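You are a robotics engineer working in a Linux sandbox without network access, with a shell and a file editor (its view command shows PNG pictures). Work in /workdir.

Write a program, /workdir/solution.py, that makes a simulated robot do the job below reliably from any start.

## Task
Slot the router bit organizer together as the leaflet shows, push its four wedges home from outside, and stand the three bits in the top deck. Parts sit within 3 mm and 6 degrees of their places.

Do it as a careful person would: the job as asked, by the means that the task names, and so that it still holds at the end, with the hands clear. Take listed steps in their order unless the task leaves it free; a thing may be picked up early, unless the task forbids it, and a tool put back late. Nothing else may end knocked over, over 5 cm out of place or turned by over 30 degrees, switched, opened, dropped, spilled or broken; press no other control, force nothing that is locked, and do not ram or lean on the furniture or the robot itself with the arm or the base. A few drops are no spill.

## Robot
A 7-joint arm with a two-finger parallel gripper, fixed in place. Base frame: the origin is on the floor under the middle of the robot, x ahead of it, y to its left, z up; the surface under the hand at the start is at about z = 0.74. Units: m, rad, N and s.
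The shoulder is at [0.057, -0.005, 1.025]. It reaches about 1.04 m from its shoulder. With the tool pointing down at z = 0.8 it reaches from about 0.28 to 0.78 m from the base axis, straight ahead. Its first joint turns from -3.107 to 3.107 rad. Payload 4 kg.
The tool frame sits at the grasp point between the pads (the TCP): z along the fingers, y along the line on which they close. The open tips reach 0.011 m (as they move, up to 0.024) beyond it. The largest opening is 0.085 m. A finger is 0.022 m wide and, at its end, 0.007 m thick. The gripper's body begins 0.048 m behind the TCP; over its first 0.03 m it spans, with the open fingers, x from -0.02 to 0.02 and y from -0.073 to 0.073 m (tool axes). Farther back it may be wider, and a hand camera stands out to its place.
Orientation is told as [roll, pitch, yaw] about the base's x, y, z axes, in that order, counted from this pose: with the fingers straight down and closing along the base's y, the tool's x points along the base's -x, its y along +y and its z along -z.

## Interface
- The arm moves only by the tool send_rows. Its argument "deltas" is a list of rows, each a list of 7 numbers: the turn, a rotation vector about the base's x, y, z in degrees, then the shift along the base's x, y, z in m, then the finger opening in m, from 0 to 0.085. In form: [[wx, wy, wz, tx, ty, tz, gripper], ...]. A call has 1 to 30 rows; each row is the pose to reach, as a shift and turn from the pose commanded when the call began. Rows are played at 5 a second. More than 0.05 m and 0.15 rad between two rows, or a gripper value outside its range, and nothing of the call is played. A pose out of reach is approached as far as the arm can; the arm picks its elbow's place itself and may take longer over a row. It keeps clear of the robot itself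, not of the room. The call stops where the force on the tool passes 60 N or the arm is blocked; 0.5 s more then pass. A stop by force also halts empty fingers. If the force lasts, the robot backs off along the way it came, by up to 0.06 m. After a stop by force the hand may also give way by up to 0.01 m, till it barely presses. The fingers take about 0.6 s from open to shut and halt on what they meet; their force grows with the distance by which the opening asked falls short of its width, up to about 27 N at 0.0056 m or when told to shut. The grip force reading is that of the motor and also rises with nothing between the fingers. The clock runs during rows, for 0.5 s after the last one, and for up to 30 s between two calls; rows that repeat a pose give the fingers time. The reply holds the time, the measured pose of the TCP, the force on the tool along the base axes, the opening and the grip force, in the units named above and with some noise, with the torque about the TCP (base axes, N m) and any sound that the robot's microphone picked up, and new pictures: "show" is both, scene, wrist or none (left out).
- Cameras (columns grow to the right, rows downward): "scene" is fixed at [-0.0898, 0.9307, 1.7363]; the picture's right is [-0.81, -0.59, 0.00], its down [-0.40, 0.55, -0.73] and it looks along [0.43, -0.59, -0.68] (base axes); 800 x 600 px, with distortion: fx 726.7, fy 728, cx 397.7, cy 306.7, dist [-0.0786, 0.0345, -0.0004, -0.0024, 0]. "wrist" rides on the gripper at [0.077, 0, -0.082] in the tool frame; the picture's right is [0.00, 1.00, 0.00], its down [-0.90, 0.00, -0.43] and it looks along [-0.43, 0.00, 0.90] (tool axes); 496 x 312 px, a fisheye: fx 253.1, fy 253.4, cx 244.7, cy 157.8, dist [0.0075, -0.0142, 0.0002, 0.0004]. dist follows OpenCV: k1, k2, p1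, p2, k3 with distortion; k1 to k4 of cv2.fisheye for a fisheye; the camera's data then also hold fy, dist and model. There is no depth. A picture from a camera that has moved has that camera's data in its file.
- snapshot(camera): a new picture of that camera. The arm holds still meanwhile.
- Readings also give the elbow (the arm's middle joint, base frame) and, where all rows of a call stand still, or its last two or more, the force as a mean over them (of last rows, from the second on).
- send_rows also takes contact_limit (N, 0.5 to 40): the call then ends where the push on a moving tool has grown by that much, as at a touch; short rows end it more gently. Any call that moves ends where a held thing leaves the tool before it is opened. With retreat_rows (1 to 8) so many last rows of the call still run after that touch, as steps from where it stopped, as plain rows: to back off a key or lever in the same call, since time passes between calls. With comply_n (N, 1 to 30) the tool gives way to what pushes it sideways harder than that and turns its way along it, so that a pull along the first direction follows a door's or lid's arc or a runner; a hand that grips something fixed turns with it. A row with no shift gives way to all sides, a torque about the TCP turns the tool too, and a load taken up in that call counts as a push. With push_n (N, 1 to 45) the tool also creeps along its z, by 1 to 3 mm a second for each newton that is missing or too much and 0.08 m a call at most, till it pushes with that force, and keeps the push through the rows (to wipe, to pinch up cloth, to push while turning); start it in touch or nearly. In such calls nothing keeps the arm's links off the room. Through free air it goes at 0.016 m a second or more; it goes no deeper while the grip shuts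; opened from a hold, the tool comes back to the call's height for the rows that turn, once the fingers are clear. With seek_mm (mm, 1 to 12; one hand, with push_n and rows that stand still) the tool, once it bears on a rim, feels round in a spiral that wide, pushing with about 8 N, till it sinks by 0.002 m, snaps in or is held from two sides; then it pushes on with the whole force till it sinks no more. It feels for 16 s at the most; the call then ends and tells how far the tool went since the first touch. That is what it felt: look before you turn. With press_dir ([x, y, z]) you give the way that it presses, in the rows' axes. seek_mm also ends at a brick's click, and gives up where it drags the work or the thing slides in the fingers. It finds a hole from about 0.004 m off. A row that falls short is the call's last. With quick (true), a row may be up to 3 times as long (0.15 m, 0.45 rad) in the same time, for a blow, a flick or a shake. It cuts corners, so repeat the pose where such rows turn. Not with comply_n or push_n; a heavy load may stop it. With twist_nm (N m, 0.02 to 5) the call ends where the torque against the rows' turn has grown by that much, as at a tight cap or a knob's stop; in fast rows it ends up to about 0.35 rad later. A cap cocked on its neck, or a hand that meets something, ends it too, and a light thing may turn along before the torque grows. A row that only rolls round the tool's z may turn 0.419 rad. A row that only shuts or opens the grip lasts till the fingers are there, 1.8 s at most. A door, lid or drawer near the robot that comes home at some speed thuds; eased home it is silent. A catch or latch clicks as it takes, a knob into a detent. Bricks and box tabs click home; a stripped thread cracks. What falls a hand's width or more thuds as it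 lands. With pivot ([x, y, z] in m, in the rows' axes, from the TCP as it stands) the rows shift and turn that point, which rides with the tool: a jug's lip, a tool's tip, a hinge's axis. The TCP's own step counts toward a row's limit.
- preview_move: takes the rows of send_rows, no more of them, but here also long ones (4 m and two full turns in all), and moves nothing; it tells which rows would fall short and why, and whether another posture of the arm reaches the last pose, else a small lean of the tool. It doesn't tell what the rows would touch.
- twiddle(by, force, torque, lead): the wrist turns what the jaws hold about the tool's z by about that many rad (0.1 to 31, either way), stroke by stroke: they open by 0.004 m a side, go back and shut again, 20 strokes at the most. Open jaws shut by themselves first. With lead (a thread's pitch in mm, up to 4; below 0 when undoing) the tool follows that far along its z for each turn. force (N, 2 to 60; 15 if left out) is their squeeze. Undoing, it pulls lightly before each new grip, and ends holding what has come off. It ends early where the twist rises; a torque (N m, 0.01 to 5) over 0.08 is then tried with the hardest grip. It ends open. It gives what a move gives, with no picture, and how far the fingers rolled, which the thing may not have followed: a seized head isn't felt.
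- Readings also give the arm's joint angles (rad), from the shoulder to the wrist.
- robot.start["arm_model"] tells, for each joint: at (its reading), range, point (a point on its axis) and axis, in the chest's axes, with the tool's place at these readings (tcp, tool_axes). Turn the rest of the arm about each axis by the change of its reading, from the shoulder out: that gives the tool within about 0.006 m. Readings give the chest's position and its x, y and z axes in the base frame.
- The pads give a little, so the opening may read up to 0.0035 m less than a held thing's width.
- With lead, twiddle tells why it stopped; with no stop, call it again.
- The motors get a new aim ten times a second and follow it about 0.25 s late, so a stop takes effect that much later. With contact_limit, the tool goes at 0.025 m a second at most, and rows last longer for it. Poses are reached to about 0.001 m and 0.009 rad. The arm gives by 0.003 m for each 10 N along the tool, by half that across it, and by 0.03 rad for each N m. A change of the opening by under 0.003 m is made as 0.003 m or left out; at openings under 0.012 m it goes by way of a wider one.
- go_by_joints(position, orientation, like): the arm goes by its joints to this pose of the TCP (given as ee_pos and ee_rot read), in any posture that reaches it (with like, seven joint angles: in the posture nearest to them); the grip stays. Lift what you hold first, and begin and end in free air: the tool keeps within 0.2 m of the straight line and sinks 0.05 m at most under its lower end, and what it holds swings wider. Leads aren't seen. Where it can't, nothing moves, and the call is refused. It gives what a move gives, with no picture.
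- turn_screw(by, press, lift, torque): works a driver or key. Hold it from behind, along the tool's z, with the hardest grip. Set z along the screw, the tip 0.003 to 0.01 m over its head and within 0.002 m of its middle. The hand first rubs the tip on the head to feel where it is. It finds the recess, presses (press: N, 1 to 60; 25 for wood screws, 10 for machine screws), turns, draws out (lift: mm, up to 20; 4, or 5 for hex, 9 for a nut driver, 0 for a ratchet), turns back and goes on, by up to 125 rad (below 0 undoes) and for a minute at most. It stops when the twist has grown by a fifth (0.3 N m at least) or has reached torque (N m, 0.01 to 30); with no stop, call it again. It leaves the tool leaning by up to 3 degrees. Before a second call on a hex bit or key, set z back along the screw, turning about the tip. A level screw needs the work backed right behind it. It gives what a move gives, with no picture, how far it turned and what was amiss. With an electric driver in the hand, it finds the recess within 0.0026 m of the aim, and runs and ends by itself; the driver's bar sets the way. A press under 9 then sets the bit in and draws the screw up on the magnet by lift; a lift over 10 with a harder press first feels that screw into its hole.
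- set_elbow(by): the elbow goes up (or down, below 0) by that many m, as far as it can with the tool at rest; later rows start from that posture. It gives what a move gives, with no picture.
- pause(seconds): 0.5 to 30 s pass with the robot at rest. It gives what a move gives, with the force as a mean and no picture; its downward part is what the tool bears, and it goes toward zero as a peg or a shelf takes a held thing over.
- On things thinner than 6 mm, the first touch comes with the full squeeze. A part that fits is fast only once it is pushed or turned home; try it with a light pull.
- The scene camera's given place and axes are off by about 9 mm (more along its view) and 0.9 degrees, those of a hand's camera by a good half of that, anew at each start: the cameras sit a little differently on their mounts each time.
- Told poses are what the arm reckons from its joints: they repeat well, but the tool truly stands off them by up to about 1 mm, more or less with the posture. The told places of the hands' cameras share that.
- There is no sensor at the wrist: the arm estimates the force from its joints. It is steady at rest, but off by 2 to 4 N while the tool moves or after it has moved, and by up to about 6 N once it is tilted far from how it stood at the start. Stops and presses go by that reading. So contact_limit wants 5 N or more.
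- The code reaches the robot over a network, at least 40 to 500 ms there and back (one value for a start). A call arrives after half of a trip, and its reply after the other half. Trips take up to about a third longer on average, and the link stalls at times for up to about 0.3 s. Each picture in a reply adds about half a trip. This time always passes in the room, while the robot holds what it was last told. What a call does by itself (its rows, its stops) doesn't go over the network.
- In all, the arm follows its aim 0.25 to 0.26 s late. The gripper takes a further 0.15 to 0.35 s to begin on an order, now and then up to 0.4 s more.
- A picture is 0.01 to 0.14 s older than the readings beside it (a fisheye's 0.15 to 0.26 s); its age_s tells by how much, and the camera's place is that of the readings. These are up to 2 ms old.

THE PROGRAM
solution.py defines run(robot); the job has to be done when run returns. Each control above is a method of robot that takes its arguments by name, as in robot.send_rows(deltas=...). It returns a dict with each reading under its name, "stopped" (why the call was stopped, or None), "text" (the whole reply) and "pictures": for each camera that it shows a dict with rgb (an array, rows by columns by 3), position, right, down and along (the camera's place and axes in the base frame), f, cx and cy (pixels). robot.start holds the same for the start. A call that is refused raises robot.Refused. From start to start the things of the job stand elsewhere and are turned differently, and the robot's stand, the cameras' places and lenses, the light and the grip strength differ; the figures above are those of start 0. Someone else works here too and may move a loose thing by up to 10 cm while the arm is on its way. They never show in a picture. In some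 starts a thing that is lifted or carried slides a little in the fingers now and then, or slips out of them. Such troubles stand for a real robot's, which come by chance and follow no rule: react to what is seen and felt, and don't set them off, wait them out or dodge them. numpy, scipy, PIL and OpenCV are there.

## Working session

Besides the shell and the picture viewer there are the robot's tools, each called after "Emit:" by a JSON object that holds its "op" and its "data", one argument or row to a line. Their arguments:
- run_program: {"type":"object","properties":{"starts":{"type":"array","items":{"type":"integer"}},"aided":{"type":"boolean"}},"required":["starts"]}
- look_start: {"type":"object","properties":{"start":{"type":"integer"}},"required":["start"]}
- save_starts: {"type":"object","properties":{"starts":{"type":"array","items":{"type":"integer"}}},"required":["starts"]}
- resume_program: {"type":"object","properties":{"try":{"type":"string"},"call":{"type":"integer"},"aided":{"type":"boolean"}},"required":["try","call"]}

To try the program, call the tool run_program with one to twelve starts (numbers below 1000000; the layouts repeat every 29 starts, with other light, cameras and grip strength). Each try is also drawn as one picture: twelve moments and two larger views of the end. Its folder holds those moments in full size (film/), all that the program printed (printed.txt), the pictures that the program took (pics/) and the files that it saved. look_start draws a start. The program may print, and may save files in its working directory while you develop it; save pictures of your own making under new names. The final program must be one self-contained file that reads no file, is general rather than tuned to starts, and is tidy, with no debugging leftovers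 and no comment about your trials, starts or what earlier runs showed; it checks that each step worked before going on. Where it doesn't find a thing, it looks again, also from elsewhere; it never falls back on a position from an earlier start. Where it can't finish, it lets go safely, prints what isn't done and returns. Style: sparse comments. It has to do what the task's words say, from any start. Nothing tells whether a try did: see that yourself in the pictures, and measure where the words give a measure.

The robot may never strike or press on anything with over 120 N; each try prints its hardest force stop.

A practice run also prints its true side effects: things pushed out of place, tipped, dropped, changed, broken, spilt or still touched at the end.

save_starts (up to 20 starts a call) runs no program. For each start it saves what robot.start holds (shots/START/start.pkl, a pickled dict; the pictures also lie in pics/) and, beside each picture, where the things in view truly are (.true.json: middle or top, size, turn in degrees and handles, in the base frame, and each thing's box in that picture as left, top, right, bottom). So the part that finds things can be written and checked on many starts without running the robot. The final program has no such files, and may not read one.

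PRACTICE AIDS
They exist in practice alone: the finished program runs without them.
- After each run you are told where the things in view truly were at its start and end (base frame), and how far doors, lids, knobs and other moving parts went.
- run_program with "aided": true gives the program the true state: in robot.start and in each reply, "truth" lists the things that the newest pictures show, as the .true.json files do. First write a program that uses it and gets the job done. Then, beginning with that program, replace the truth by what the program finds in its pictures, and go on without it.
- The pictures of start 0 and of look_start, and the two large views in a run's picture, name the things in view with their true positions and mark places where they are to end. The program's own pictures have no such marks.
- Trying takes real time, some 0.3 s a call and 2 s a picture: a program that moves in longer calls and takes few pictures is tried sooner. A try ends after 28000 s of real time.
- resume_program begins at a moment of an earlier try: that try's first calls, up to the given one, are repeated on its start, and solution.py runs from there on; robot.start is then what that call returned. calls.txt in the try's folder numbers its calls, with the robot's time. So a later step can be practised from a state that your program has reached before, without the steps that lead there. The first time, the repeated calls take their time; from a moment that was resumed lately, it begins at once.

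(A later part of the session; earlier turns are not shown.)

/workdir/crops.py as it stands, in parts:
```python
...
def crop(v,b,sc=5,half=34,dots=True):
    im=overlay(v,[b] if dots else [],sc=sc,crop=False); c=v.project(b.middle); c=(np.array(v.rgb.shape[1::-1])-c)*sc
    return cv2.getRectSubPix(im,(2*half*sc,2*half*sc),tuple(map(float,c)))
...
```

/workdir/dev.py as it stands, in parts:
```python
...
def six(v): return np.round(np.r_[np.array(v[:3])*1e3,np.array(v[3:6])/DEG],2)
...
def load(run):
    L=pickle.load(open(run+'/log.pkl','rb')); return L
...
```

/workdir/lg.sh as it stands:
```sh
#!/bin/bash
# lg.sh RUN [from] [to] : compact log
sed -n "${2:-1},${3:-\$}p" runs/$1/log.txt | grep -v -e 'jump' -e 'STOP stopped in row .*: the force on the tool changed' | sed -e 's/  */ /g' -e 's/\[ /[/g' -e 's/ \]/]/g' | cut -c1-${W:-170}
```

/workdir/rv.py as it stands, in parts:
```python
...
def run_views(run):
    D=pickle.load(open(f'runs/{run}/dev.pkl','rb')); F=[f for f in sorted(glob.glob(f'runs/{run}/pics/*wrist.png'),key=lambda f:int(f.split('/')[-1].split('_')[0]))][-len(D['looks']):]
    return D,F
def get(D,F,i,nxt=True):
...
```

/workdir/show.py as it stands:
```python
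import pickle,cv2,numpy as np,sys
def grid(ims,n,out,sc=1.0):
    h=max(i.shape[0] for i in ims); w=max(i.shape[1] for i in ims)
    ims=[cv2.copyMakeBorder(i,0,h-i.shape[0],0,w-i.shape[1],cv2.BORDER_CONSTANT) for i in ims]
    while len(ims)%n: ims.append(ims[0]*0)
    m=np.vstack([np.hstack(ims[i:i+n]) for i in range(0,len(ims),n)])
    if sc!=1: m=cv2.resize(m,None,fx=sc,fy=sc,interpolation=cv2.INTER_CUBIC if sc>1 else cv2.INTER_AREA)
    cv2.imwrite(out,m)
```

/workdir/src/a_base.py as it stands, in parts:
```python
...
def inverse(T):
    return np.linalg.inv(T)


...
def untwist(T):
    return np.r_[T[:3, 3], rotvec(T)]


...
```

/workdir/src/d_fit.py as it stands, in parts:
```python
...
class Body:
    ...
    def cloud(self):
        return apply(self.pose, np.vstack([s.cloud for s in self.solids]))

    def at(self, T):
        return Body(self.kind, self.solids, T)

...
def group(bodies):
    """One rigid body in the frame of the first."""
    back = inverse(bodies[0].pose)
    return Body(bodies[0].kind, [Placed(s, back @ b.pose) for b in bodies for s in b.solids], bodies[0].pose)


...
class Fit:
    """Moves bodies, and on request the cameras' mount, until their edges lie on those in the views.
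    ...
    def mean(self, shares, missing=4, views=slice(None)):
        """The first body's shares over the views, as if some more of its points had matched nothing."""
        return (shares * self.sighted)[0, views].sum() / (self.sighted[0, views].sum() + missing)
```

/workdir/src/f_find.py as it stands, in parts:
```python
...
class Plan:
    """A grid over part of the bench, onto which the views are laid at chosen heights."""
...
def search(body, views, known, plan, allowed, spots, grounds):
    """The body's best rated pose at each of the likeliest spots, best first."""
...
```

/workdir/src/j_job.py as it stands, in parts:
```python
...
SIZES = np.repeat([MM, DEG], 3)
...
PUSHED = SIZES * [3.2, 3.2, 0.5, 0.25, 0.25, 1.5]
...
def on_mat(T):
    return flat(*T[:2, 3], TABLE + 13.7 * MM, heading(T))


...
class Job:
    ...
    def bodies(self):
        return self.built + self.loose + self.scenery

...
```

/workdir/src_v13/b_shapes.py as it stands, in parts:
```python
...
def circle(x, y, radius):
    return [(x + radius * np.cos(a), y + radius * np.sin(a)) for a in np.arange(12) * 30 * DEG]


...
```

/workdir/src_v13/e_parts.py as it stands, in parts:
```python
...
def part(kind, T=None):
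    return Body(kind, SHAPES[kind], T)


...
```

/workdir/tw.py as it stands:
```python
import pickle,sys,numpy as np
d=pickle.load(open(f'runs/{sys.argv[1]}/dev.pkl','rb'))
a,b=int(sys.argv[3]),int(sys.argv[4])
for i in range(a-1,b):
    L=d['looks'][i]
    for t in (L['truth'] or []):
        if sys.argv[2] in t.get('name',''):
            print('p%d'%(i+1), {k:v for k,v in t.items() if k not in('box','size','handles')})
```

```bash
cd /workdir && ./lg.sh 014_start15 | awk '/FILL 24/{f=1} f' | grep -v -e ' trk ' -e track -e FILL | sed 's/ F \[.*//' | cut -d' ' -f3- | head -75; python tw.py 014_start15 "bit" 113 113 | cut -c1-200
```

```text
p121 take blue bit [548. 68. 748.] cost 0.2 lean 0 open 34/28 seat [0. 19.1 35.] -> aside
p122 conf s [0.5 0.53 0.83 0.]
p122 confirm True [1.04 -0.5 -0.14] z 739.6
p123 conf s [0.63 0.71 0.82 0.]
p123 confirm True [-1.43 -0.1 -0.51] z 737.9
p124 conf s [0.48 0.68 0.7 0.]
p124 confirm True [0.01 0.08 0.35] z 738.2
p125 gripped d [-0.8 0.18 0.29 -0.02 -0.07 0.09] s 0.51
p125 took True opening 15.6
p126 inhand d [-0.14 -0. -0.03 0. -0.08 0.] s [0.53 0.53]
p126 take blue bit [548. 68. 748.] cost 0.2 lean 0 open 34/28 seat [0. 19.1 35.] -> aside
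p127 conf s [0.56 0.61 0.84 0.]
p127 confirm True [0.06 0.37 -0.2] z 739.2
p128 conf s [0.61 0.74 0.8 0.]
p128 confirm True [-0.33 -0.51 -0.04] z 738.1
p129 conf s [0.49 0.73 0.7 0.]
p129 confirm True [0.05 -0.06 0.54] z 738.5
p130 gripped d [-0.47 0.06 0.09 -0.01 -0.07 0.13] s 0.53
p130 took True opening 15.6
p131 inhand d [-0.13 0. -0.04 0. 0.01 0.] s [0.56 0.56]
p131 take blue bit [549. 68. 748.] cost 8.7 lean 40 open 20/28 seat [6.4 24. 54.1] -> blue bit
p132 conf s [0.72 0.79 0.86 0.]
p132 confirm True [-0.7 -0.05 -0.07] z 739.5
p133 conf s [0.77 0.88 0.86 0.]
p133 confirm True [0.26 0.41 0.08] z 739.5
p134 conf s [0.67 0.76 0.76 0.]
p134 confirm True [-0.15 -0.17 0.21] z 739.8
p134 took False opening 20.0
p134 take blue bit [548. 68. 748.] cost 0.2 lean 1 open 34/28 seat [0. 19.1 35.] -> aside
p135 conf s [0.09 0.14 0.08 0.]
p135 confirm False [0. 0. 0.] z 739.8
p138 refind blue bit True [565. 73. 747.] [-0. 1. -0.04]
p138 took False opening 84.9
p138 take blue bit [565. 73. 747.] cost 0.2 lean 2 open 34/28 seat [0. 19.1 35.] -> aside
p139 conf s [0.42 0.54 0.85 0.]
p139 confirm True [0. -2.66 -0.2] z 738.3
p140 conf s [0.32 0.41 0.8 0.]
p140 confirm False [0. 0. 0.] z 738.3
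p143 refind blue bit True [566. 73. 747.] [0. 1. -0.02]
p143 took False opening 84.9
p143 take blue bit [566. 73. 747.] cost 0.2 lean 1 open 34/28 seat [0. 19.1 35.] -> aside
p144 conf s [0.49 0.62 0.84 0.]
p144 confirm True [-0.12 0.03 -0.26] z 738.3
p145 conf s [0.42 0.48 0.81 0.]
p145 confirm True [-0.16 0.47 -0.02] z 738.5
p146 conf s [0.29 0.39 0.74 0.]
p146 confirm False [0. 0. 0.] z 738.5
p146 took False opening 34.5
p146 take blue bit [565. 73. 747.] cost 0.3 lean 1 open 34/28 seat [0. 19.1 35.] -> aside
p147 conf s [0.46 0.6 0.84 0.]
p147 confirm True [0.53 -0.47 -0.14] z 738.2
p148 conf s [0.29 0.35 0.8 0.]
p148 confirm False [0. 0. 0.] z 738.2
p151 refind blue bit True [566. 73. 748.] [-0. 1. -0.03]
p151 took False opening 85.1
p151 take blue bit [566. 73. 748.] cost 0.2 lean 2 open 34/28 seat [0. 19.1 35.] -> aside
p152 conf s [0.42 0.52 0.82 0.]
p152 confirm True [0.83 -2.5 -0.15] z 739.0
p153 conf s [0.22 0.25 0.75 0.]
p153 confirm False [0. 0. 0.] z 739.0
p156 refind blue bit True [565. 73. 747.] [0. 1. -0.02]
p156 took False opening 85.1
p156 take blue bit [565. 73. 747.] cost 0.2 lean 1 open 34/28 seat [0. 19.1 35.] -> aside
p157 conf s [0.43 0.61 0.83 0.]
p157 confirm True [0.38 -2.08 -0.17] z 738.3
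p158 conf s [0.28 0.31 0.81 0.]
p158 confirm False [0. 0. 0.] z 738.3
p161 refind blue bit True [565. 74. 747.] [0. 1. -0.02]
p161 took False opening 85.1
p161 take blue bit [565. 74. 747.] cost 0.2 lean 1 open 34/28 seat [0. 19.1 35.] -> aside
p162 conf s [0.57 0.6 0.85 0.]
p162 confirm True [0.53 0.11 -0.17] z 738.5
p163 conf s [0.56 0.67 0.81 0.]
p163 confirm True [-0.19 0.08 0.52] z 739.1
p164 conf s [0.5 0.72 0.72 0.]
p113 {'name': 'red router bit', 'centre': [0.332, 0.452, 0.83], 'yaw': -72.0, 'tilt': 0, 'foot_top_z': [0.808, 0.852]}
p113 {'name': 'yellow router bit', 'centre': [0.372, 0.44, 0.833], 'yaw': -151.0, 'tilt': 0, 'foot_top_z': [0.808, 0.858]}
p113 {'name': 'blue router bit', 'centre': [0.539, 0.162, 0.748], 'yaw': 124.0, 'tilt': 92, 'foot_top_z': [0.737, 0.759]}
```

```bash
cd /workdir && cat crops.py | head -40; cat rv.py; python tw.py 014_start15 "blue" 134 141 | cut -c1-200
```

```text
from rv import *
def grasps(run,kind):
    D,F=run_views(run); L=D['looks']
    for i,l in enumerate(L):
        if l['held'] and l['held'][0]==kind and not L[i-1]['held']:
            b=part(kind,l['hand']@np.array(l['held'][1]))
            ts=[t for t in L[i-2]['truth'] if NAMES.get(t['name'])==b.kind and np.linalg.norm(t['centre']-b.middle)<.02]
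            yield b,ts[0] if ts else None,[get(D,F,k)[0] for k in (i-3,i-2,i-1)]
def crop(v,b,sc=5,half=34,dots=True):
    im=overlay(v,[b] if dots else [],sc=sc,crop=False); c=v.project(b.middle); c=(np.array(v.rgb.shape[1::-1])-c)*sc
    return cv2.getRectSubPix(im,(2*half*sc,2*half*sc),tuple(map(float,c)))
if __name__=='__main__':
    ims=[]
    for b,t,V in list(grasps(sys.argv[1],sys.argv[2]))[:3]:
        for v in V:
            v.rgb=(255*(v.rgb/255.)**.55).astype(np.uint8); ims+= [crop(v,b,4,40,False),crop(v,b,4,40)]
    grid(ims,6,'v/a.jpg')
from dev import *
def run_views(run):
    D=pickle.load(open(f'runs/{run}/dev.pkl','rb')); F=[f for f in sorted(glob.glob(f'runs/{run}/pics/*wrist.png'),key=lambda f:int(f.split('/')[-1].split('_')[0]))][-len(D['looks']):]
    return D,F
def get(D,F,i,nxt=True):
    l=D['looks'][i]; p=json.load(open(F[i][:-3]+'json')); p['rgb']=cv2.imread(F[i])[:,:,::-1].copy()
    n=D['looks'][min(i+1,len(F)-1)] if nxt else l
    v=View(p,np.array(n['mount'])); v.hand=l['hand']
    v.covers=[hand_body(v.hand,l['opening'],bool(l['held']))]; v.tints=tints(v,np.array(l['colour']))
    kinds=[s.kind for st in leaflet_steps() for s in st]
    built=([part('floor',np.array(n['floor']))] if n['floor'] else [])+[part(k,np.array(T)) for k,T in zip(kinds,n['slots']) if T]
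    loose=[part(k,np.array(T)) for k,T in n['loose']]; sc=[part(k,np.array(T)) for k,T in n['scenery']]
    h=n['held'] if l['held'] and n['held'] else l['held']; held=[part(h[0],v.hand@np.array(h[1]))] if h else []
    return v,built,loose,sc,held
if __name__=='__main__':
    D,F=run_views(sys.argv[1]); ims=[]; sc=float(sys.argv[4]) if len(sys.argv)>4 else 1; raw=len(sys.argv)>5
    for i in eval(sys.argv[2]):
        v,a,b,c,d=get(D,F,i); im=overlay(v,a+b+c+d,sc=sc,crop=False) if not raw else cv2.resize(v.rgb[::-1,::-1,::-1],None,fx=sc,fy=sc,interpolation=cv2.INTER_CUBIC); cv2.putText(im,str(i+1),(5,20),0,.6,(0,0,255),2); ims.append(im)
    grid(ims,int(sys.argv[3]),'v/a.jpg')
p134 {'name': 'blue router bit', 'centre': [0.549, 0.07, 0.748], 'yaw': 135.0, 'tilt': 92, 'foot_top_z': [0.737, 0.759]}
p135 {'name': 'blue router bit', 'centre': [0.566, 0.075, 0.748], 'yaw': 95.0, 'tilt': 92, 'foot_top_z': [0.737, 0.759]}
p136 {'name': 'blue router bit', 'centre': [0.566, 0.075, 0.748], 'yaw': 95.0, 'tilt': 92, 'foot_top_z': [0.737, 0.759]}
p137 {'name': 'blue router bit', 'centre': [0.566, 0.075, 0.748], 'yaw': 95.0, 'tilt': 92, 'foot_top_z': [0.737, 0.759]}
p138 {'name': 'blue router bit', 'centre': [0.566, 0.075, 0.748], 'yaw': 95.0, 'tilt': 92, 'foot_top_z': [0.737, 0.759]}
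p139 {'name': 'blue router bit', 'centre': [0.566, 0.075, 0.748], 'yaw': 95.0, 'tilt': 92, 'foot_top_z': [0.737, 0.759]}
p140 {'name': 'blue router bit', 'centre': [0.566, 0.075, 0.748], 'yaw': 95.0, 'tilt': 92, 'foot_top_z': [0.737, 0.759]}
p141 {'name': 'blue router bit', 'centre': [0.566, 0.075, 0.748], 'yaw': 95.0, 'tilt': 92, 'foot_top_z': [0.737, 0.759]}
```

```bash
cd /workdir && cat > cr.py <<'EOF'
from crops import *
# cr.py RUN kind "[looks]" : crops round the loose body of that kind
run,kind=sys.argv[1:3]; D,F=run_views(run); ims=[]
half=int(sys.argv[4]) if len(sys.argv)>4 else 45; sc=max(1,int(140/half))
for p in eval(sys.argv[3]):
    v,a,b,c,d=get(D,F,p-1); body=[x for x in b+d if x.kind==kind] or [x for x in get(D,F,p-1,False)[2] if x.kind==kind]
    body=min(body,key=lambda x:np.linalg.norm(x.middle-v.hand[:3,3]))
    for dots in (False,True):
        im=crop(v,body,sc,half,dots); cv2.putText(im,str(p),(5,20),0,.6,(0,0,255),2); ims.append(im)
grid(ims,6,'v/a.jpg')
EOF
python cr.py 014_start15 "blue bit" "[133,134,139,140,146,153]"; python - <<'EOF'
import pickle
d=pickle.load(open('/workdir/runs/014_start15/dev.pkl','rb'))
print([t for t in d['looks'][139]['truth'] if 'blue' in t['name']])
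EOF
```

```text
[{'name': 'blue router bit', 'centre': [0.566, 0.075, 0.748], 'size': [0.016, 0.016, 0.052], 'yaw': 95.0, 'tilt': 92, 'foot_top_z': [0.737, 0.759]}]
```

View /workdir/v/a.jpg

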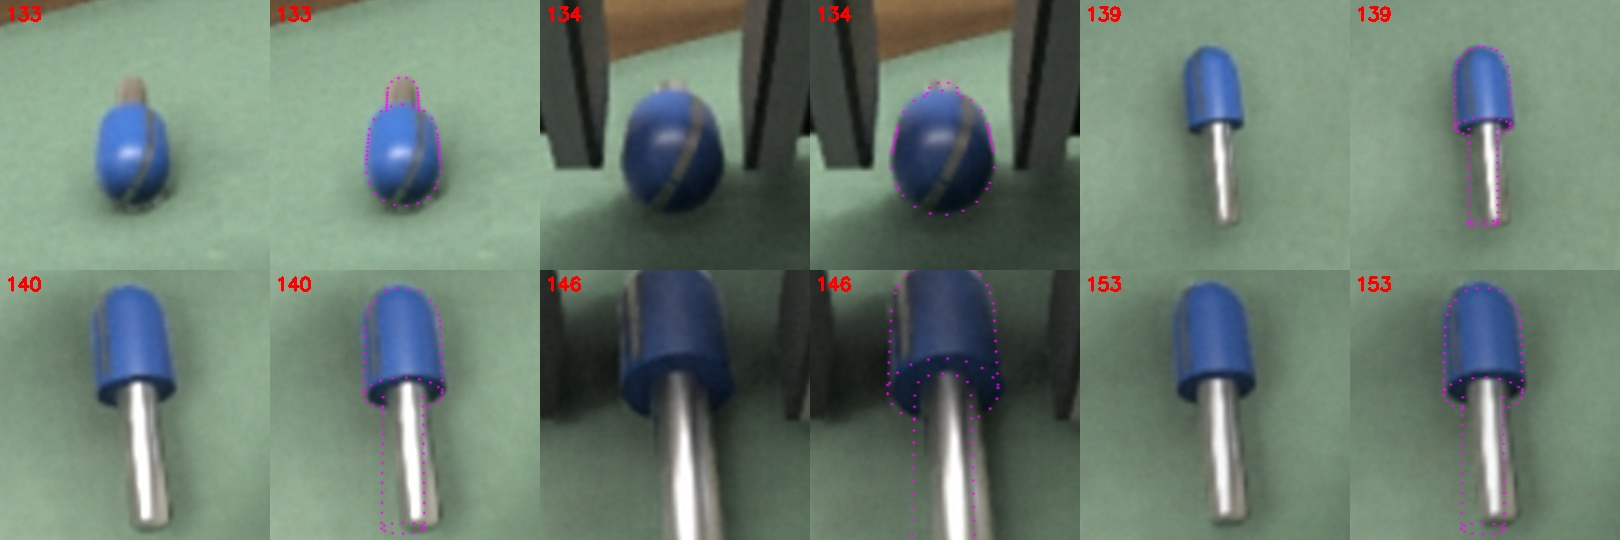

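```bash
cd /workdir && ./lg.sh 014_start17 | grep -v -e ' trk ' -e track -e FILL -e ' conf ' -e 'confirm' | sed 's/ F \[.*//' | cut -d' ' -f3- | awk '/take yellow/{n++} n>=1' | tail -52 | cut -c1-130; python tw.py 014_start17 "yellow" 100 230 | awk '{k=$0; sub(/^p[0-9]+/,"",k); if(k!=last) print; last=k}' | cut -c1-200 | sed "s/'name': 'yellow router bit', //" | tail -14
```

```text
p169 take yellow bit [84. 542. 749.] cost 7.3 lean 45 open 37/31 seat [0. 20.5 55.5] -> yellow bit
p173 REFUSED go_by_joints it found no way there; nothing moved
p179 refind yellow bit True [74. 545. 753.] [-0. 0.99 -0.16]
p179 took False opening 85.1
p179 take yellow bit [74. 545. 753.] cost 8.9 lean 47 open 37/31 seat [-0. 24.8 54.1] -> yellow bit
p183 refind yellow bit True [73. 545. 750.] [-0. 1. -0.]
p183 took False opening 85.1
p183 take yellow bit [73. 545. 750.] cost 7.4 lean 45 open 37/31 seat [-0. 20.5 55.5] -> yellow bit
p186 took False opening 36.8
p186 take yellow bit [74. 544. 749.] cost 7.3 lean 45 open 37/31 seat [-0. 20.5 55.5] -> yellow bit
p190 refind yellow bit True [11. 567. 749.] [-0. 1. -0.03]
p190 took False opening 85.1
p190 take yellow bit [11. 567. 749.] cost 0.1 lean 2 open 37/31 seat [0. 17.7 35.] -> aside
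p194 refind yellow bit True [11. 566. 750.] [-0. 1. -0.01]
p194 took False opening 85.1
p194 take yellow bit [11. 566. 750.] cost 0.1 lean 1 open 37/31 seat [0. 17.6 35.] -> aside
p198 gripped d [0.47 0.53 0.93 -0.07 -0.02 0.31] s 0.6
p198 took True opening 19.1
p199 inhand d [0.06 -0. 0.36 0. 0.05 0.] s [0.69 0.69]
p199 take yellow bit [140. 492. 751.] cost 0.1 lean 0 open 37/31 seat [0. 17.5 35.] -> aside
p203 refind yellow bit True [143. 489. 749.] [0. 1. 0.02]
p203 took False opening 85.1
p203 take yellow bit [143. 489. 749.] cost 7.8 lean 39 open 37/31 seat [-6.4 24. 54.] -> yellow bit
p206 took False opening 36.8
p206 take yellow bit [143. 489. 748.] cost 8.1 lean 39 open 37/31 seat [-6.4 24. 54.] -> yellow bit
p210 refind yellow bit True [152. 488. 749.] [-0. 1. -0.04]
p210 took False opening 85.1
p210 take yellow bit [152. 488. 749.] cost 7.7 lean 47 open 37/31 seat [0. 20.5 55.5] -> yellow bit
p214 gripped d [-0.3 0.34 0.97 -0.06 -0.17 -0.] s 0.57
p214 took True opening 18.4
p215 inhand d [0.56 -0. 0.38 0. 0.08 0.] s [0.76 0.76]
p215 miss astray 0.84 short 61.02
p216 inhand d [0.47 -0. 0.1 0. 0.22 0.] s [0.78 0.78]
p216 miss astray 0.85 short 31.37
p216 push short 29.47 off [-0.02 0.26 29.47] rot [0.33 0.01 0.19]
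p216 push short 29.35 off [-0.48 0.16 29.35] rot [-0.19 0.21 -0.07]
p216 push short 29.24 off [-1.76 1.22 29.24] rot [-0.48 0.09 0.11]
p216 push short 29.18 off [-0.02 0.21 29.18] rot [-0.3 0.01 0.01]
p217 inhand d [0.15 -0. 0.21 0. 0.12 0.] s [0.72 0.72]
p217 miss astray 0.15 short 29.17
p217 push short 29.23 off [-0.88 0.12 29.23] rot [0.14 0.27 0.13]
p217 push short 29.09 off [-0.45 0.2 29.09] rot [0.25 -0.02 0.29]
p217 push short 29.09 off [-2.02 0.49 29.09] rot [-0.04 0.35 0.11]
p217 push short 29.09 off [-0.5 0.53 29.09] rot [-0.03 -0.02 0.17]
p218 inhand d [-1.11 -0. 1.9 0. -0.1 0.] s [0.62 0.63]
p218 SLID
p218 miss astray 3.29 short 28.21
p219 inhand d [-0.07 -0. -0.1 0. 0.11 0.] s [0.69 0.69]
p219 miss astray 1.28 short 31.39
p219 SLIPPED
p222 refind yellow bit True [354. 545. 844.] [-0. 1. 0.01]
p222 END real 1174 cpu 155
p162 {'centre': [0.083, 0.541, 0.75], 'yaw': 90.0, 'tilt': 90, 'foot_top_z': [0.736, 0.763]}
p170 {'centre': [0.073, 0.544, 0.75], 'yaw': 63.0, 'tilt': 90, 'foot_top_z': [0.736, 0.763]}
p187 {'centre': [0.009, 0.566, 0.75], 'yaw': 15.0, 'tilt': 90, 'foot_top_z': [0.737, 0.762]}
p198 {'centre': [0.01, 0.566, 0.749], 'yaw': 11.0, 'tilt': 90, 'foot_top_z': [0.737, 0.762]}
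p199 {'centre': [0.14, 0.492, 0.783], 'yaw': -45.0, 'tilt': 91, 'foot_top_z': [0.77, 0.796]}
p200 {'centre': [0.143, 0.489, 0.75], 'yaw': -46.0, 'tilt': 90, 'foot_top_z': [0.736, 0.763]}
p207 {'centre': [0.15, 0.49, 0.749], 'yaw': -71.0, 'tilt': 90, 'foot_top_z': [0.736, 0.763]}
p214 {'centre': [0.151, 0.489, 0.749], 'yaw': -69.0, 'tilt': 90, 'foot_top_z': [0.736, 0.763]}
p215 {'centre': [0.367, 0.527, 0.893], 'yaw': 153.0, 'tilt': 2, 'foot_top_z': [0.867, 0.918]}
p216 {'centre': [0.367, 0.527, 0.863], 'yaw': 153.0, 'tilt': 2, 'foot_top_z': [0.838, 0.889]}
p217 {'centre': [0.368, 0.526, 0.861], 'yaw': 152.0, 'tilt': 3, 'foot_top_z': [0.835, 0.887]}
p218 {'centre': [0.368, 0.526, 0.861], 'yaw': 152.0, 'tilt': 5, 'foot_top_z': [0.835, 0.887]}
p219 {'centre': [0.369, 0.523, 0.864], 'yaw': 152.0, 'tilt': 6, 'foot_top_z': [0.838, 0.89]}
p220 {'centre': [0.354, 0.544, 0.845], 'yaw': 144.0, 'tilt': 90, 'foot_top_z': [0.832, 0.858]}Traceback (most recent call last):
  File "/workdir/tw.py", line 5, in <module>
    L=d['looks'][i]
      ~~~~~~~~~~^^^
IndexError: list index out of range
```

```bash
cd /workdir && ./lg.sh 014_start11 | grep -v -e ' trk ' -e track -e FILL | sed 's/ F \[.*//' | cut -d' ' -f3- | awk '/SLIPPED/{n++} n>=1' | head -42 | cut -c1-130; python tw.py 014_start11 "cheek" 17 45 2>/dev/null | awk '{k=$0; sub(/^p[0-9]+/,"",k); if(!(k in s)) print; s[k]=1}' | cut -c1-200 | sed "s/'name': //" | tail -14; python rv.py 014_start11 "[25,26,27,28,29,33]" 3 1.05
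```

```text
p22 SLIPPED
p25 hunt s 0.68
p25 refind cheek True [489. 453. 773.] [0.97 0.04 0.23]
p25 take cheek [489. 453. 773.] cost 1.8 lean 6 open 72/72 seat [16.9 31.5 58.2] -> aside
p26 conf s [0.65 0.79 0.8 0.]
p26 confirm True [-0.53 -0.51 -0.99 -0.03 -0.17 0.46] z 752.8
p27 conf s [0.61 0.72 0.8 0.]
p27 confirm True [0.78 0.95 0.68 0.14 0.56 -0.24] z 753.5
p28 conf s [0.55 0.68 0.8 0.]
p28 confirm True [0.33 0.16 0.22 0.03 -0.19 -0.11] z 753.8
p29 gripped d [-0.19 0.24 0.38 -0.05 -0.36 0.] s 0.57
p29 took True opening 60.0
p30 inhand d [0.31 0. 0.49 0. -0.01 0.] s [0.65 0.65]
p30 take cheek [344. 449. 756.] cost 11.7 lean 30 open 38/38 seat [22.6 -28.4 65.] -> right cheek
p31 conf s [0.64 0.76 0.8 0.]
p31 confirm True [-1.86 1.19 -2.29 0.71 0.29 -5.6] z 740.7
p31 took False opening 84.9
p31 take cheek [344. 447. 754.] cost 11.3 lean 30 open 72/72 seat [12.2 31.5 63.1] -> right cheek
p32 conf s [0.65 0.78 0.8 0.]
p32 confirm True [-0.52 -0.08 -0.28 -0.04 -0.12 -0.32] z 739.7
p33 conf s [0.69 0.84 0.8 0.]
p33 confirm True [0.12 0.14 0.1 0.08 0.31 0.04] z 740.0
p34 conf s [0.26 0.34 0.8 0.]
p34 confirm False [0. 0. 0. 0. 0. 0.] z 740.0
p34 took False opening 72.0
p34 take cheek [345. 447. 753.] cost 11.2 lean 30 open 72/72 seat [12.2 31.5 63.1] -> right cheek
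p35 conf s [0.65 0.77 0.8 0.]
p35 confirm True [0.06 0.37 -1.23 0.31 -0.42 -0.09] z 739.8
p36 conf s [0.66 0.83 0.8 0.]
p36 confirm True [0.03 0.3 0.23 0.12 0.31 0.06] z 740.1
p37 conf s [0.29 0.39 0.8 0.]
p37 confirm False [0. 0. 0. 0. 0. 0.] z 740.1
p37 took False opening 72.0
p37 take cheek [345. 446. 753.] cost 11.2 lean 31 open 72/72 seat [12.2 31.5 63.1] -> right cheek
p38 conf s [0.66 0.85 0.8 0.]
p38 confirm True [-0.17 -1.14 -0.47 1.03 -0.05 -0.02] z 739.7
p39 conf s [0.65 0.82 0.8 0.]
p39 confirm True [0.23 0.31 -0.12 0.06 0.06 0.05] z 740.1
p40 conf s [0.28 0.4 0.8 0.]
p40 confirm False [-0. 0. 0. 0. 0. 0.] z 740.1
p40 took False opening 72.0
p40 take cheek [343. 445. 753.] cost 11.2 lean 31 open 72/72 seat [12.2 31.5 63.1] -> right cheek
p17 {'stepped cheek', 'centre': [0.492, 0.405, 0.798], 'yaw': -90.0, 'tilt': 0, 'foot_top_z': [0.743, 0.854]}
p22 {'stepped cheek', 'centre': [0.492, 0.405, 0.799], 'yaw': -90.0, 'tilt': 0, 'foot_top_z': [0.743, 0.854]}
p23 {'stepped cheek', 'centre': [0.489, 0.453, 0.774], 'yaw': -102.0, 'tilt': 77, 'foot_top_z': [0.753, 0.794]}
p29 {'stepped cheek', 'centre': [0.489, 0.453, 0.774], 'yaw': -103.0, 'tilt': 77, 'foot_top_z': [0.753, 0.794]}
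p30 {'stepped cheek', 'centre': [0.344, 0.448, 0.781], 'yaw': 66.0, 'tilt': 90, 'foot_top_z': [0.774, 0.787]}
p31 {'stepped cheek', 'centre': [0.344, 0.447, 0.753], 'yaw': 180.0, 'tilt': 90, 'foot_top_z': [0.74, 0.767]}
p34 {'stepped cheek', 'centre': [0.344, 0.447, 0.752], 'yaw': 125.0, 'tilt': 98, 'foot_top_z': [0.732, 0.772]}
p35 {'stepped cheek', 'centre': [0.344, 0.446, 0.753], 'yaw': 180.0, 'tilt': 90, 'foot_top_z': [0.74, 0.767]}
p37 {'stepped cheek', 'centre': [0.343, 0.445, 0.752], 'yaw': 148.0, 'tilt': 94, 'foot_top_z': [0.735, 0.77]}
p38 {'stepped cheek', 'centre': [0.343, 0.445, 0.753], 'yaw': 180.0, 'tilt': 90, 'foot_top_z': [0.74, 0.767]}
p40 {'stepped cheek', 'centre': [0.343, 0.444, 0.752], 'yaw': 124.0, 'tilt': 99, 'foot_top_z': [0.732, 0.773]}
p41 {'stepped cheek', 'centre': [0.344, 0.443, 0.753], 'yaw': 180.0, 'tilt': 90, 'foot_top_z': [0.74, 0.767]}
p43 {'stepped cheek', 'centre': [0.344, 0.443, 0.753], 'yaw': 125.0, 'tilt': 99, 'foot_top_z': [0.732, 0.773]}
p44 {'stepped cheek', 'centre': [0.344, 0.442, 0.753], 'yaw': 180.0, 'tilt': 90, 'foot_top_z': [0.74, 0.767]}
```

View /workdir/v/a.jpg

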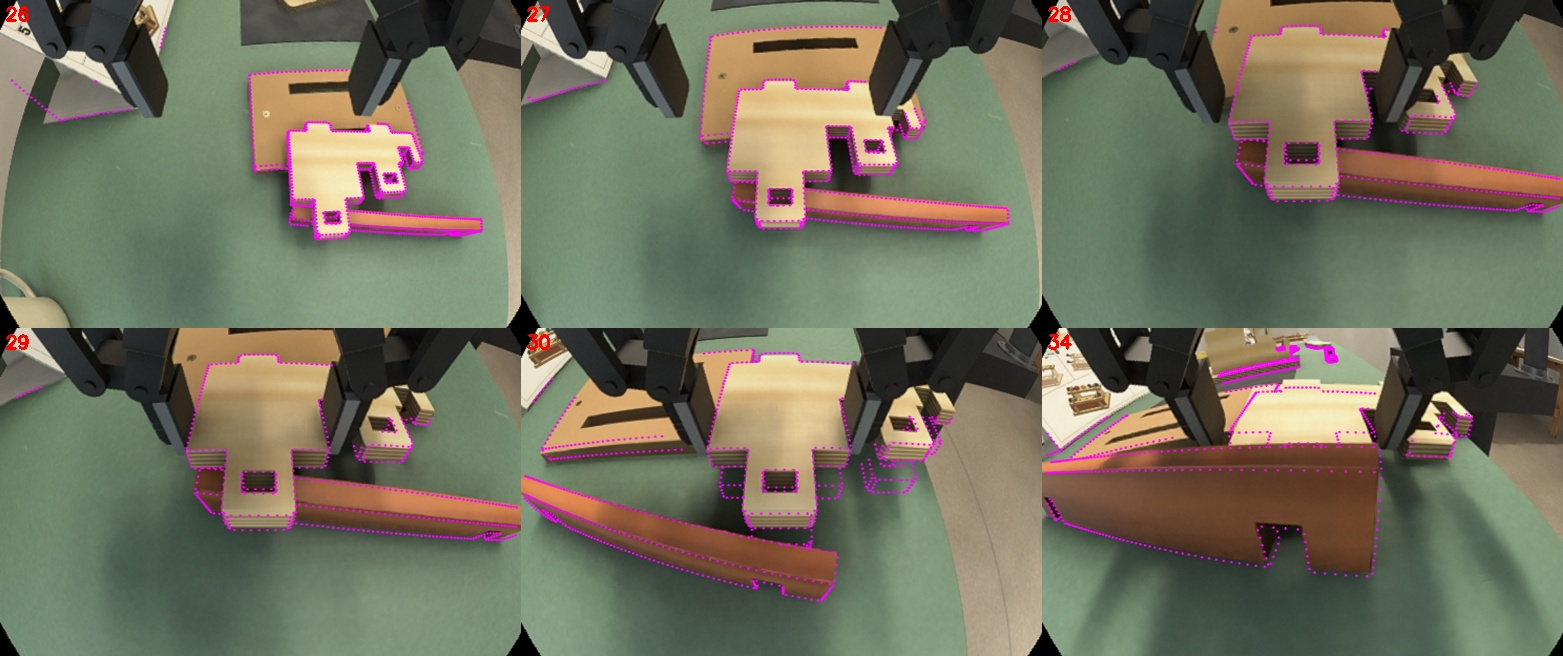

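```bash
cd /workdir && cat dev.py | head -30; cat > maps.py <<'EOF'
from dev import *
import base64,zlib
ims=[]
for run in sys.argv[1:]:
    s=pickle.load(open(f'runs/{run}/dev.pkl','rb'))['states'][0]
    plan=Plan(s['area'][0],np.array(s['area'][1])+.002,.004); area,bare=[np.frombuffer(zlib.decompress(base64.b64decode(m)),bool).reshape(plan.xy.shape[:2]) for m in s['area'][2:]]
    im=np.zeros((400,330,3),np.uint8)
    def px(xy): return np.round((np.array(xy)-[-.35,-.7])/.004).astype(int)
    def put(xy,c):
        p=px(xy); p=p[(p>=0).all(1)&(p[:,0]<330)&(p[:,1]<400)]; im[p[:,1],p[:,0]]=c
    put(plan.xy[area],(80,80,80)); put(plan.xy[area&bare],(60,160,60))
    for k,T in s['loose']+s['scenery']+[('floor',s['floor'])]: put(part(k,np.array(T)).cloud[:,:2],(200,200,255))
    for r in (.4,.55,.7): cv2.circle(im,tuple(map(int,px([0,0]))),int(r/.004),(0,0,255),1)
    ims.append(im[::-1].copy())
grid(ims,4,'v/a.jpg')
EOF
python maps.py 014_start{5,10,11,12,14,15,17,25}
```

```text
import glob,pickle,json,sys,time
for f in sorted(glob.glob('/workdir/src/[a-y]_*.py')): exec(compile(open(f).read(),f,'exec'))
from show import grid
np.set_printoptions(precision=4,suppress=True,linewidth=160)
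def overlay(view,bodies,others=(),sc=2,crop=True,pad=14):
    im=cv2.resize(view.rgb[:,:,::-1],None,fx=sc,fy=sc,interpolation=cv2.INTER_CUBIC); al=[]
    for b in bodies:
        P,uv,n=outline(b,view,[*bodies,*others]); al.append(uv)
        for u in uv: cv2.circle(im,tuple(np.round(((u+.5)*sc-.5)*16).astype(int)),10,(255,0,255),-1,cv2.LINE_AA,4)
    al=np.vstack(al) if al else []
    if crop and len(al):
        a=np.maximum(al.min(0)-pad,0)*sc; b=(al.max(0)+pad)*sc; im=im[int(a[1]):int(b[1]),int(a[0]):int(b[0])]
    return im[::-1,::-1].copy() if view.fisheye else im
def six(v): return np.round(np.r_[np.array(v[:3])*1e3,np.array(v[3:6])/DEG],2)
from geo import gridded
def rect(v,T,xr,yr,res,step=.01):
    xs=np.arange(xr[0],xr[1],res); ys=np.arange(yr[1],yr[0],-res); P=apply(T,np.stack(np.broadcast_arrays(xs[None],ys[:,None],0.),-1)); uv=v.project(P).astype(np.float32)
    im=cv2.remap(v.rgb,uv,None,cv2.INTER_CUBIC)
    return gridded(im,xr,yr,res,step) if step else im[:,:,::-1].copy()
NAMES={'organizer floor':'floor','stepped cheek':'cheek','notched rail':'rail','drilled deck':'deck','locking wedge':'wedge','red router bit':'red bit','yellow router bit':'yellow bit','blue router bit':'blue bit'}
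def from_truth(t):
    k=NAMES[t['name']]; b=part(k); T=flat(*t['centre'],t['yaw']*DEG); b.pose=T@pose(-(b.low+b.high)/2); return b
def load(run):
    L=pickle.load(open(run+'/log.pkl','rb')); return L
SURVEYS=[1,2,3,4,6,8,13,15,17,20,25,26]
def fit_dims(fn,d,T,views,others=(),S=np.r_[3*MM,3*MM,.3*MM,.1*DEG,.1*DEG,2*DEG],reaches=(5,3,2),n=4,sig=3.):
    b=Body('x',fn(d),T)
    for it in range(n):
        b.solids=fn(d); f=Fit([b],[S],views,others,reaches=reaches)
        keys=list(d); P0=b.solids[0].points; tree=cKDTree(P0); D=[]
```

View /workdir/v/a.jpg

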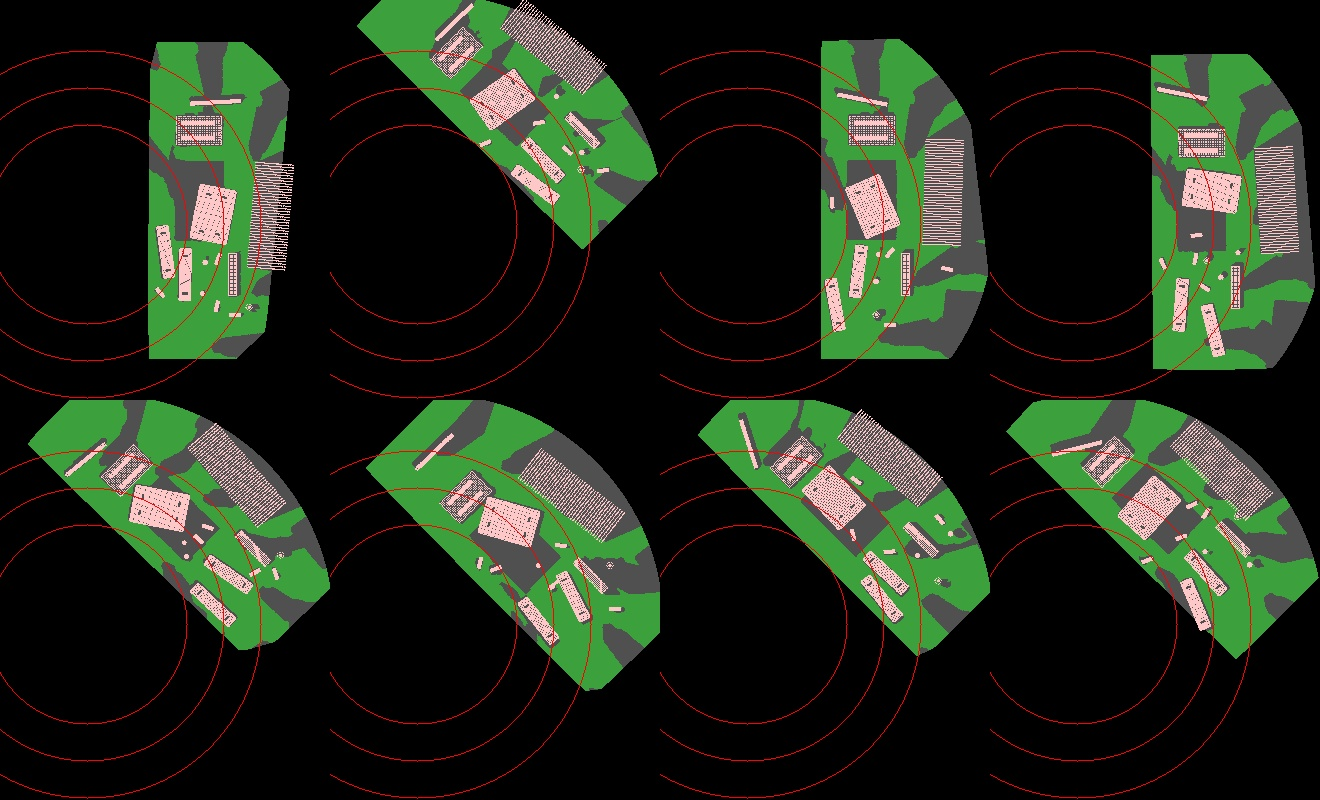

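```bash
cd /workdir && ./lg.sh 014_start17 | awk '$3>="p71" && $3<="p85" && length($3)==3' | grep -v -e conf -e FILL | sed 's/ F \[.*//' | cut -d' ' -f3- | cut -c1-120 | head -34; python rv.py 014_start17 "[71,72,78]" 3 1.05
```

```text
p71 trk s [0.59 0.59 2.]
p71 track True [-0.75 0.52 0.27 -0.09 0.19 -0.05] [-0.02 0.23 -0.02 0. 0.01 -0.02]
p71 miss astray 20.31 short 39.31
p72 trk s [0.58 0.58 2.]
p72 track True [0.14 0.37 -0.25 0.05 -0.01 -0.03] [0.11 0.19 -0.11 0.03 -0.01 -0.01]
p72 miss astray 0.97 short 29.47
p72 push short 11.42 off [11.42 -0.07 0.41] rot [0.09 0.17 -0.24]
p73 trk s [0.36 0.36 27.]
p73 track False [0. 0. 0. 0. 0. 0.] [0.11 0.19 -0.11 0.03 -0.01 -0.01]
p76 trk s [0.76 0.76 2.]
p76 track True [0.41 -0.79 -0.13 0. -0.16 0.05]
p77 trk s [0.55 0.58 27.]
p77 track True [-0.39 1.55 -0.22 0.32 0.05 0.13] [0.06 -0.2 0.06 -0. -0.04 0.01]
p77 miss astray 20.59 short 38.72
p78 trk s [0.66 0.66 2.]
p78 track True [0.07 -0.05 0.29 0.1 0.03 -0.] [-0.03 -0.25 0.05 -0.03 -0.06 0.09]
p78 miss astray 0.5 short 30.17
p78 push short 12.33 off [12.33 -0.14 -0.04] rot [-0.11 -0.15 -0.01]
p79 trk s [0.31 0.31 27.]
p79 track False [0. 0. 0. 0. 0. 0.] [-0.03 -0.25 0.05 -0.03 -0.06 0.09]
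p82 trk s [0.75 0.75 2.]
p82 track True [0.33 -1.22 -0.05 -0.34 0.06 0.05]
p83 trk s [0.59 0.59 27.]
p83 track True [-0.06 0.44 0.23 -0.16 -0.09 0.04] [-0.08 0.15 0.03 -0.02 -0.06 0.23]
p83 miss astray 19.36 short 38.07
p84 trk s [0.62 0.62 2.]
p84 track True [-0.16 0.49 -0.43 0.35 -0.08 -0.07] [-0.08 -0.11 0.07 -0.03 -0.1 0.26]
p84 miss astray 1.3 short 30.3
p84 push short 11.88 off [11.88 0.08 0.99] rot [-0.07 0.07 0.09]
p85 trk s [0.53 0.53 27.]
p85 track True [-0.39 0.26 0.08 0.15 0.11 -0.01] [-0.15 -0.11 0.09 -0.03 -0.05 -0.01]
p85 miss astray 1.17 short 12.34
```

View /workdir/v/a.jpg

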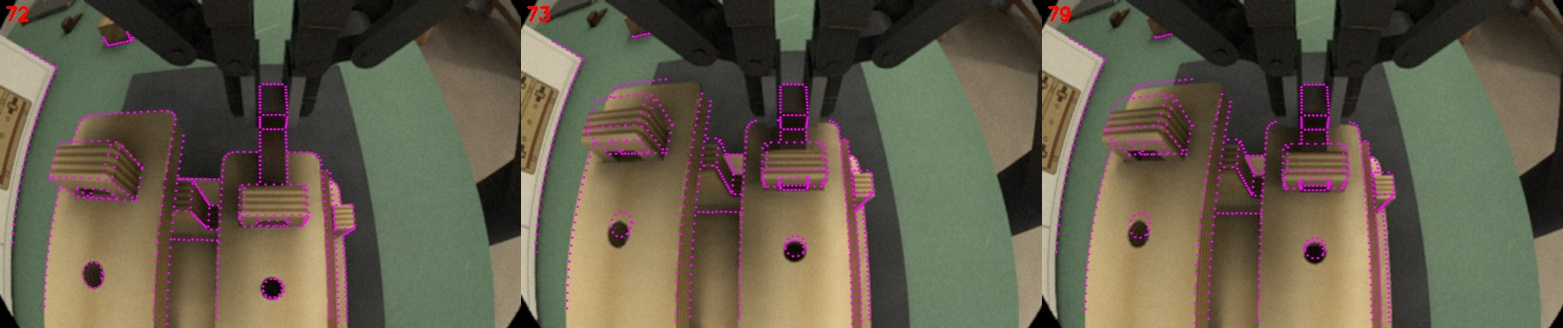

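```bash
cd /workdir && cat > tk.py <<'EOF'
from rv import *
import re
for run in sorted(glob.glob('runs/014*')):
    run=run[5:]; D,F=run_views(run)
    for l in open(f'runs/{run}/log.txt'):
        m=re.search(r' p(\d+) +trk s \[(\S+) +(\S+) +(\d+)',l)
        if m and float(m[3])<0.5:
            i=int(m[1])-1; v,a,b,c,d=get(D,F,i,False); whole=group(a); out=[]
            for S in (PUSHED,SIZES*[3.2,3.2,.5,.25,1.,1.5],SIZES*[3.2,3.2,.5,.7,1.5,1.5]):
                f=Fit([whole.at(whole.pose)],[S],[v],b+c+d,reaches=(8,5,3,1.5),anchors=[on_mat(whole.pose)]); out.append('%.2f'%f.mean(f.weakest,20))
            print(run,m[1],m[3],d and d[0].kind,out,six(untwist(inverse(whole.pose)@f.bodies[0].pose)))
EOF
python tk.py | head -30; ./lg.sh 014_start5 | awk '$3>="p31" && $3<="p42" && length($3)==3' | grep -e inhand -e SLID -e push -e miss -e adopt -e take| sed 's/ F \[.*//' | cut -d' ' -f3- | cut -c1-120 | head -34; python tw.py 014_start5 rail 31 42 | cut -c1-130
```

```text
p32 inhand d [-0.16 0. 0.09 0. 0.22 0.] s [0.73 0.73]
p32 miss astray 1.0 short 67.01
p33 inhand d [-0.1 0. 0.13 0. 0.02 0.] s [0.66 0.66]
p33 miss astray 1.11 short 39.37
p33 push short 16.23 off [-0.07 -0.15 16.23] rot [0.15 0.49 0.01]
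p33 push short -0.07 off [-0.05 1.06 -0.07] rot [0.03 -0.31 0.]
p34 inhand d [0.94 0. -0.37 0. -1.82 0.] s [0.62 0.68]
p34 SLID
p34 miss astray 4.0 short 0.75
p35 inhand d [-1.08 0. 0.29 0. 2.84 0.] s [0.73 0.75]
p35 SLID
p35 miss astray 4.77 short 38.95
p36 inhand d [-0.04 0. 0.12 0. 0. 0.] s [0.67 0.67]
p36 miss astray 0.77 short 39.62
p36 push short 16.75 off [-0.45 -0.24 16.75] rot [0.06 0.31 0.02]
p36 push short -0.76 off [-0.28 0.93 -0.76] rot [-0.06 0.14 0.13]
p37 inhand d [1.03 0. 0.18 0. -2.94 0.] s [0.6 0.68]
p37 SLID
p37 miss astray 5.08 short 0.47
p38 inhand d [0.23 0. -0.13 0. 0.1 0.] s [0.74 0.74]
p38 miss astray 1.16 short 40.8
p38 push short 18.2 off [0.45 1.16 18.2] rot [0.04 -0.88 0.16]
p38 push short 17.86 off [0.46 1.19 17.86] rot [0.04 -0.59 -0.07]
p38 push short 17.83 off [-0.18 0.65 17.83] rot [-0.08 -0.54 0.05]
p38 push short -0.09 off [-0.02 1.83 -0.09] rot [0.15 -0.48 -0.07]
p39 inhand d [0.03 0. -0.08 0. 0.21 0.] s [0.74 0.74]
p39 miss astray 1.05 short -0.67
p41 adopt rail astray 0.33 short 0.16
p41 take deck [389. -201. 746.] cost 0.9 lean 8 open 58/58 seat [-2.6 0. 25.6] -> lower deck
p31 {'name': 'notched rail', 'centre': [0.51, 0.49, 0.758], 'yaw': -177.0, 'tilt': 0, 'foot_top_z': [0.74, 0.775]}
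p32 {'name': 'notched rail', 'centre': [0.449, 0.053, 0.839], 'yaw': 78.0, 'tilt': 0, 'foot_top_z': [0.821, 0.858]}
p33 {'name': 'notched rail', 'centre': [0.449, 0.053, 0.812], 'yaw': 78.0, 'tilt': 0, 'foot_top_z': [0.794, 0.829]}
p34 {'name': 'notched rail', 'centre': [0.45, 0.053, 0.772], 'yaw': 78.0, 'tilt': 0, 'foot_top_z': [0.754, 0.79]}
p35 {'name': 'notched rail', 'centre': [0.451, 0.052, 0.811], 'yaw': 78.0, 'tilt': 2, 'foot_top_z': [0.791, 0.832]}
p36 {'name': 'notched rail', 'centre': [0.451, 0.053, 0.812], 'yaw': 78.0, 'tilt': 1, 'foot_top_z': [0.793, 0.831]}
p37 {'name': 'notched rail', 'centre': [0.451, 0.053, 0.772], 'yaw': 78.0, 'tilt': 0, 'foot_top_z': [0.754, 0.79]}
p38 {'name': 'notched rail', 'centre': [0.452, 0.052, 0.811], 'yaw': 78.0, 'tilt': 2, 'foot_top_z': [0.79, 0.833]}
p39 {'name': 'notched rail', 'centre': [0.453, 0.052, 0.772], 'yaw': 78.0, 'tilt': 0, 'foot_top_z': [0.754, 0.79]}
p40 {'name': 'notched rail', 'centre': [0.453, 0.052, 0.772], 'yaw': 78.0, 'tilt': 0, 'foot_top_z': [0.754, 0.79]}
p41 {'name': 'notched rail', 'centre': [0.453, 0.052, 0.772], 'yaw': 78.0, 'tilt': 0, 'foot_top_z': [0.754, 0.79]}
p42 {'name': 'notched rail', 'centre': [0.453, 0.052, 0.772], 'yaw': 78.0, 'tilt': 0, 'foot_top_z': [0.754, 0.79]}
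```

```bash
cd /workdir && sed -i 's/trk s \\\[(\\S+)/trk s \\[ *(\\S+)/' tk.py && python tk.py | head -30
```

```text
014_start10 71 0.41 wedge ['0.49', '0.45', '0.45'] [-0.44  0.38  0.26 -0.01 -0.54 -0.25]
014_start14 95 0.43 wedge ['0.51', '0.47', '0.47'] [-2.58 -0.17  0.51 -0.14  1.22 -0.39]
014_start15 61 0.44 wedge ['0.42', '0.43', '0.44'] [-0.29 -0.61  0.41 -0.09 -0.13  0.22]
014_start17 63 0.41 wedge ['0.49', '0.50', '0.50'] [ 1.49 -0.43  0.08 -0.47  0.12 -0.4 ]
014_start17 73 0.36 wedge ['0.33', '0.31', '0.30'] [-0.43 -0.27  0.32 -0.4  -0.44  0.21]
014_start17 79 0.31 wedge ['0.21', '0.23', '0.24'] [-1.54 -0.81  0.46 -0.59  0.5   0.22]
014_start25 78 0.17 wedge ['0.16', '0.14', '0.13'] [-0.25  0.44 -0.2   0.54 -0.08 -0.13]
014_start25 81 0.09 wedge ['0.10', '0.10', '0.08'] [ 0.97 -4.24  0.11 -2.15  0.49  1.46]
014_start25 90 0.2 wedge ['0.14', '0.14', '0.14'] [-0.36  0.12 -0.   -0.05 -0.1  -0.6 ]
014_start5 86 0.36 wedge ['0.44', '0.42', '0.42'] [ 2.29  0.19  0.7   0.01 -0.59  0.22]
```

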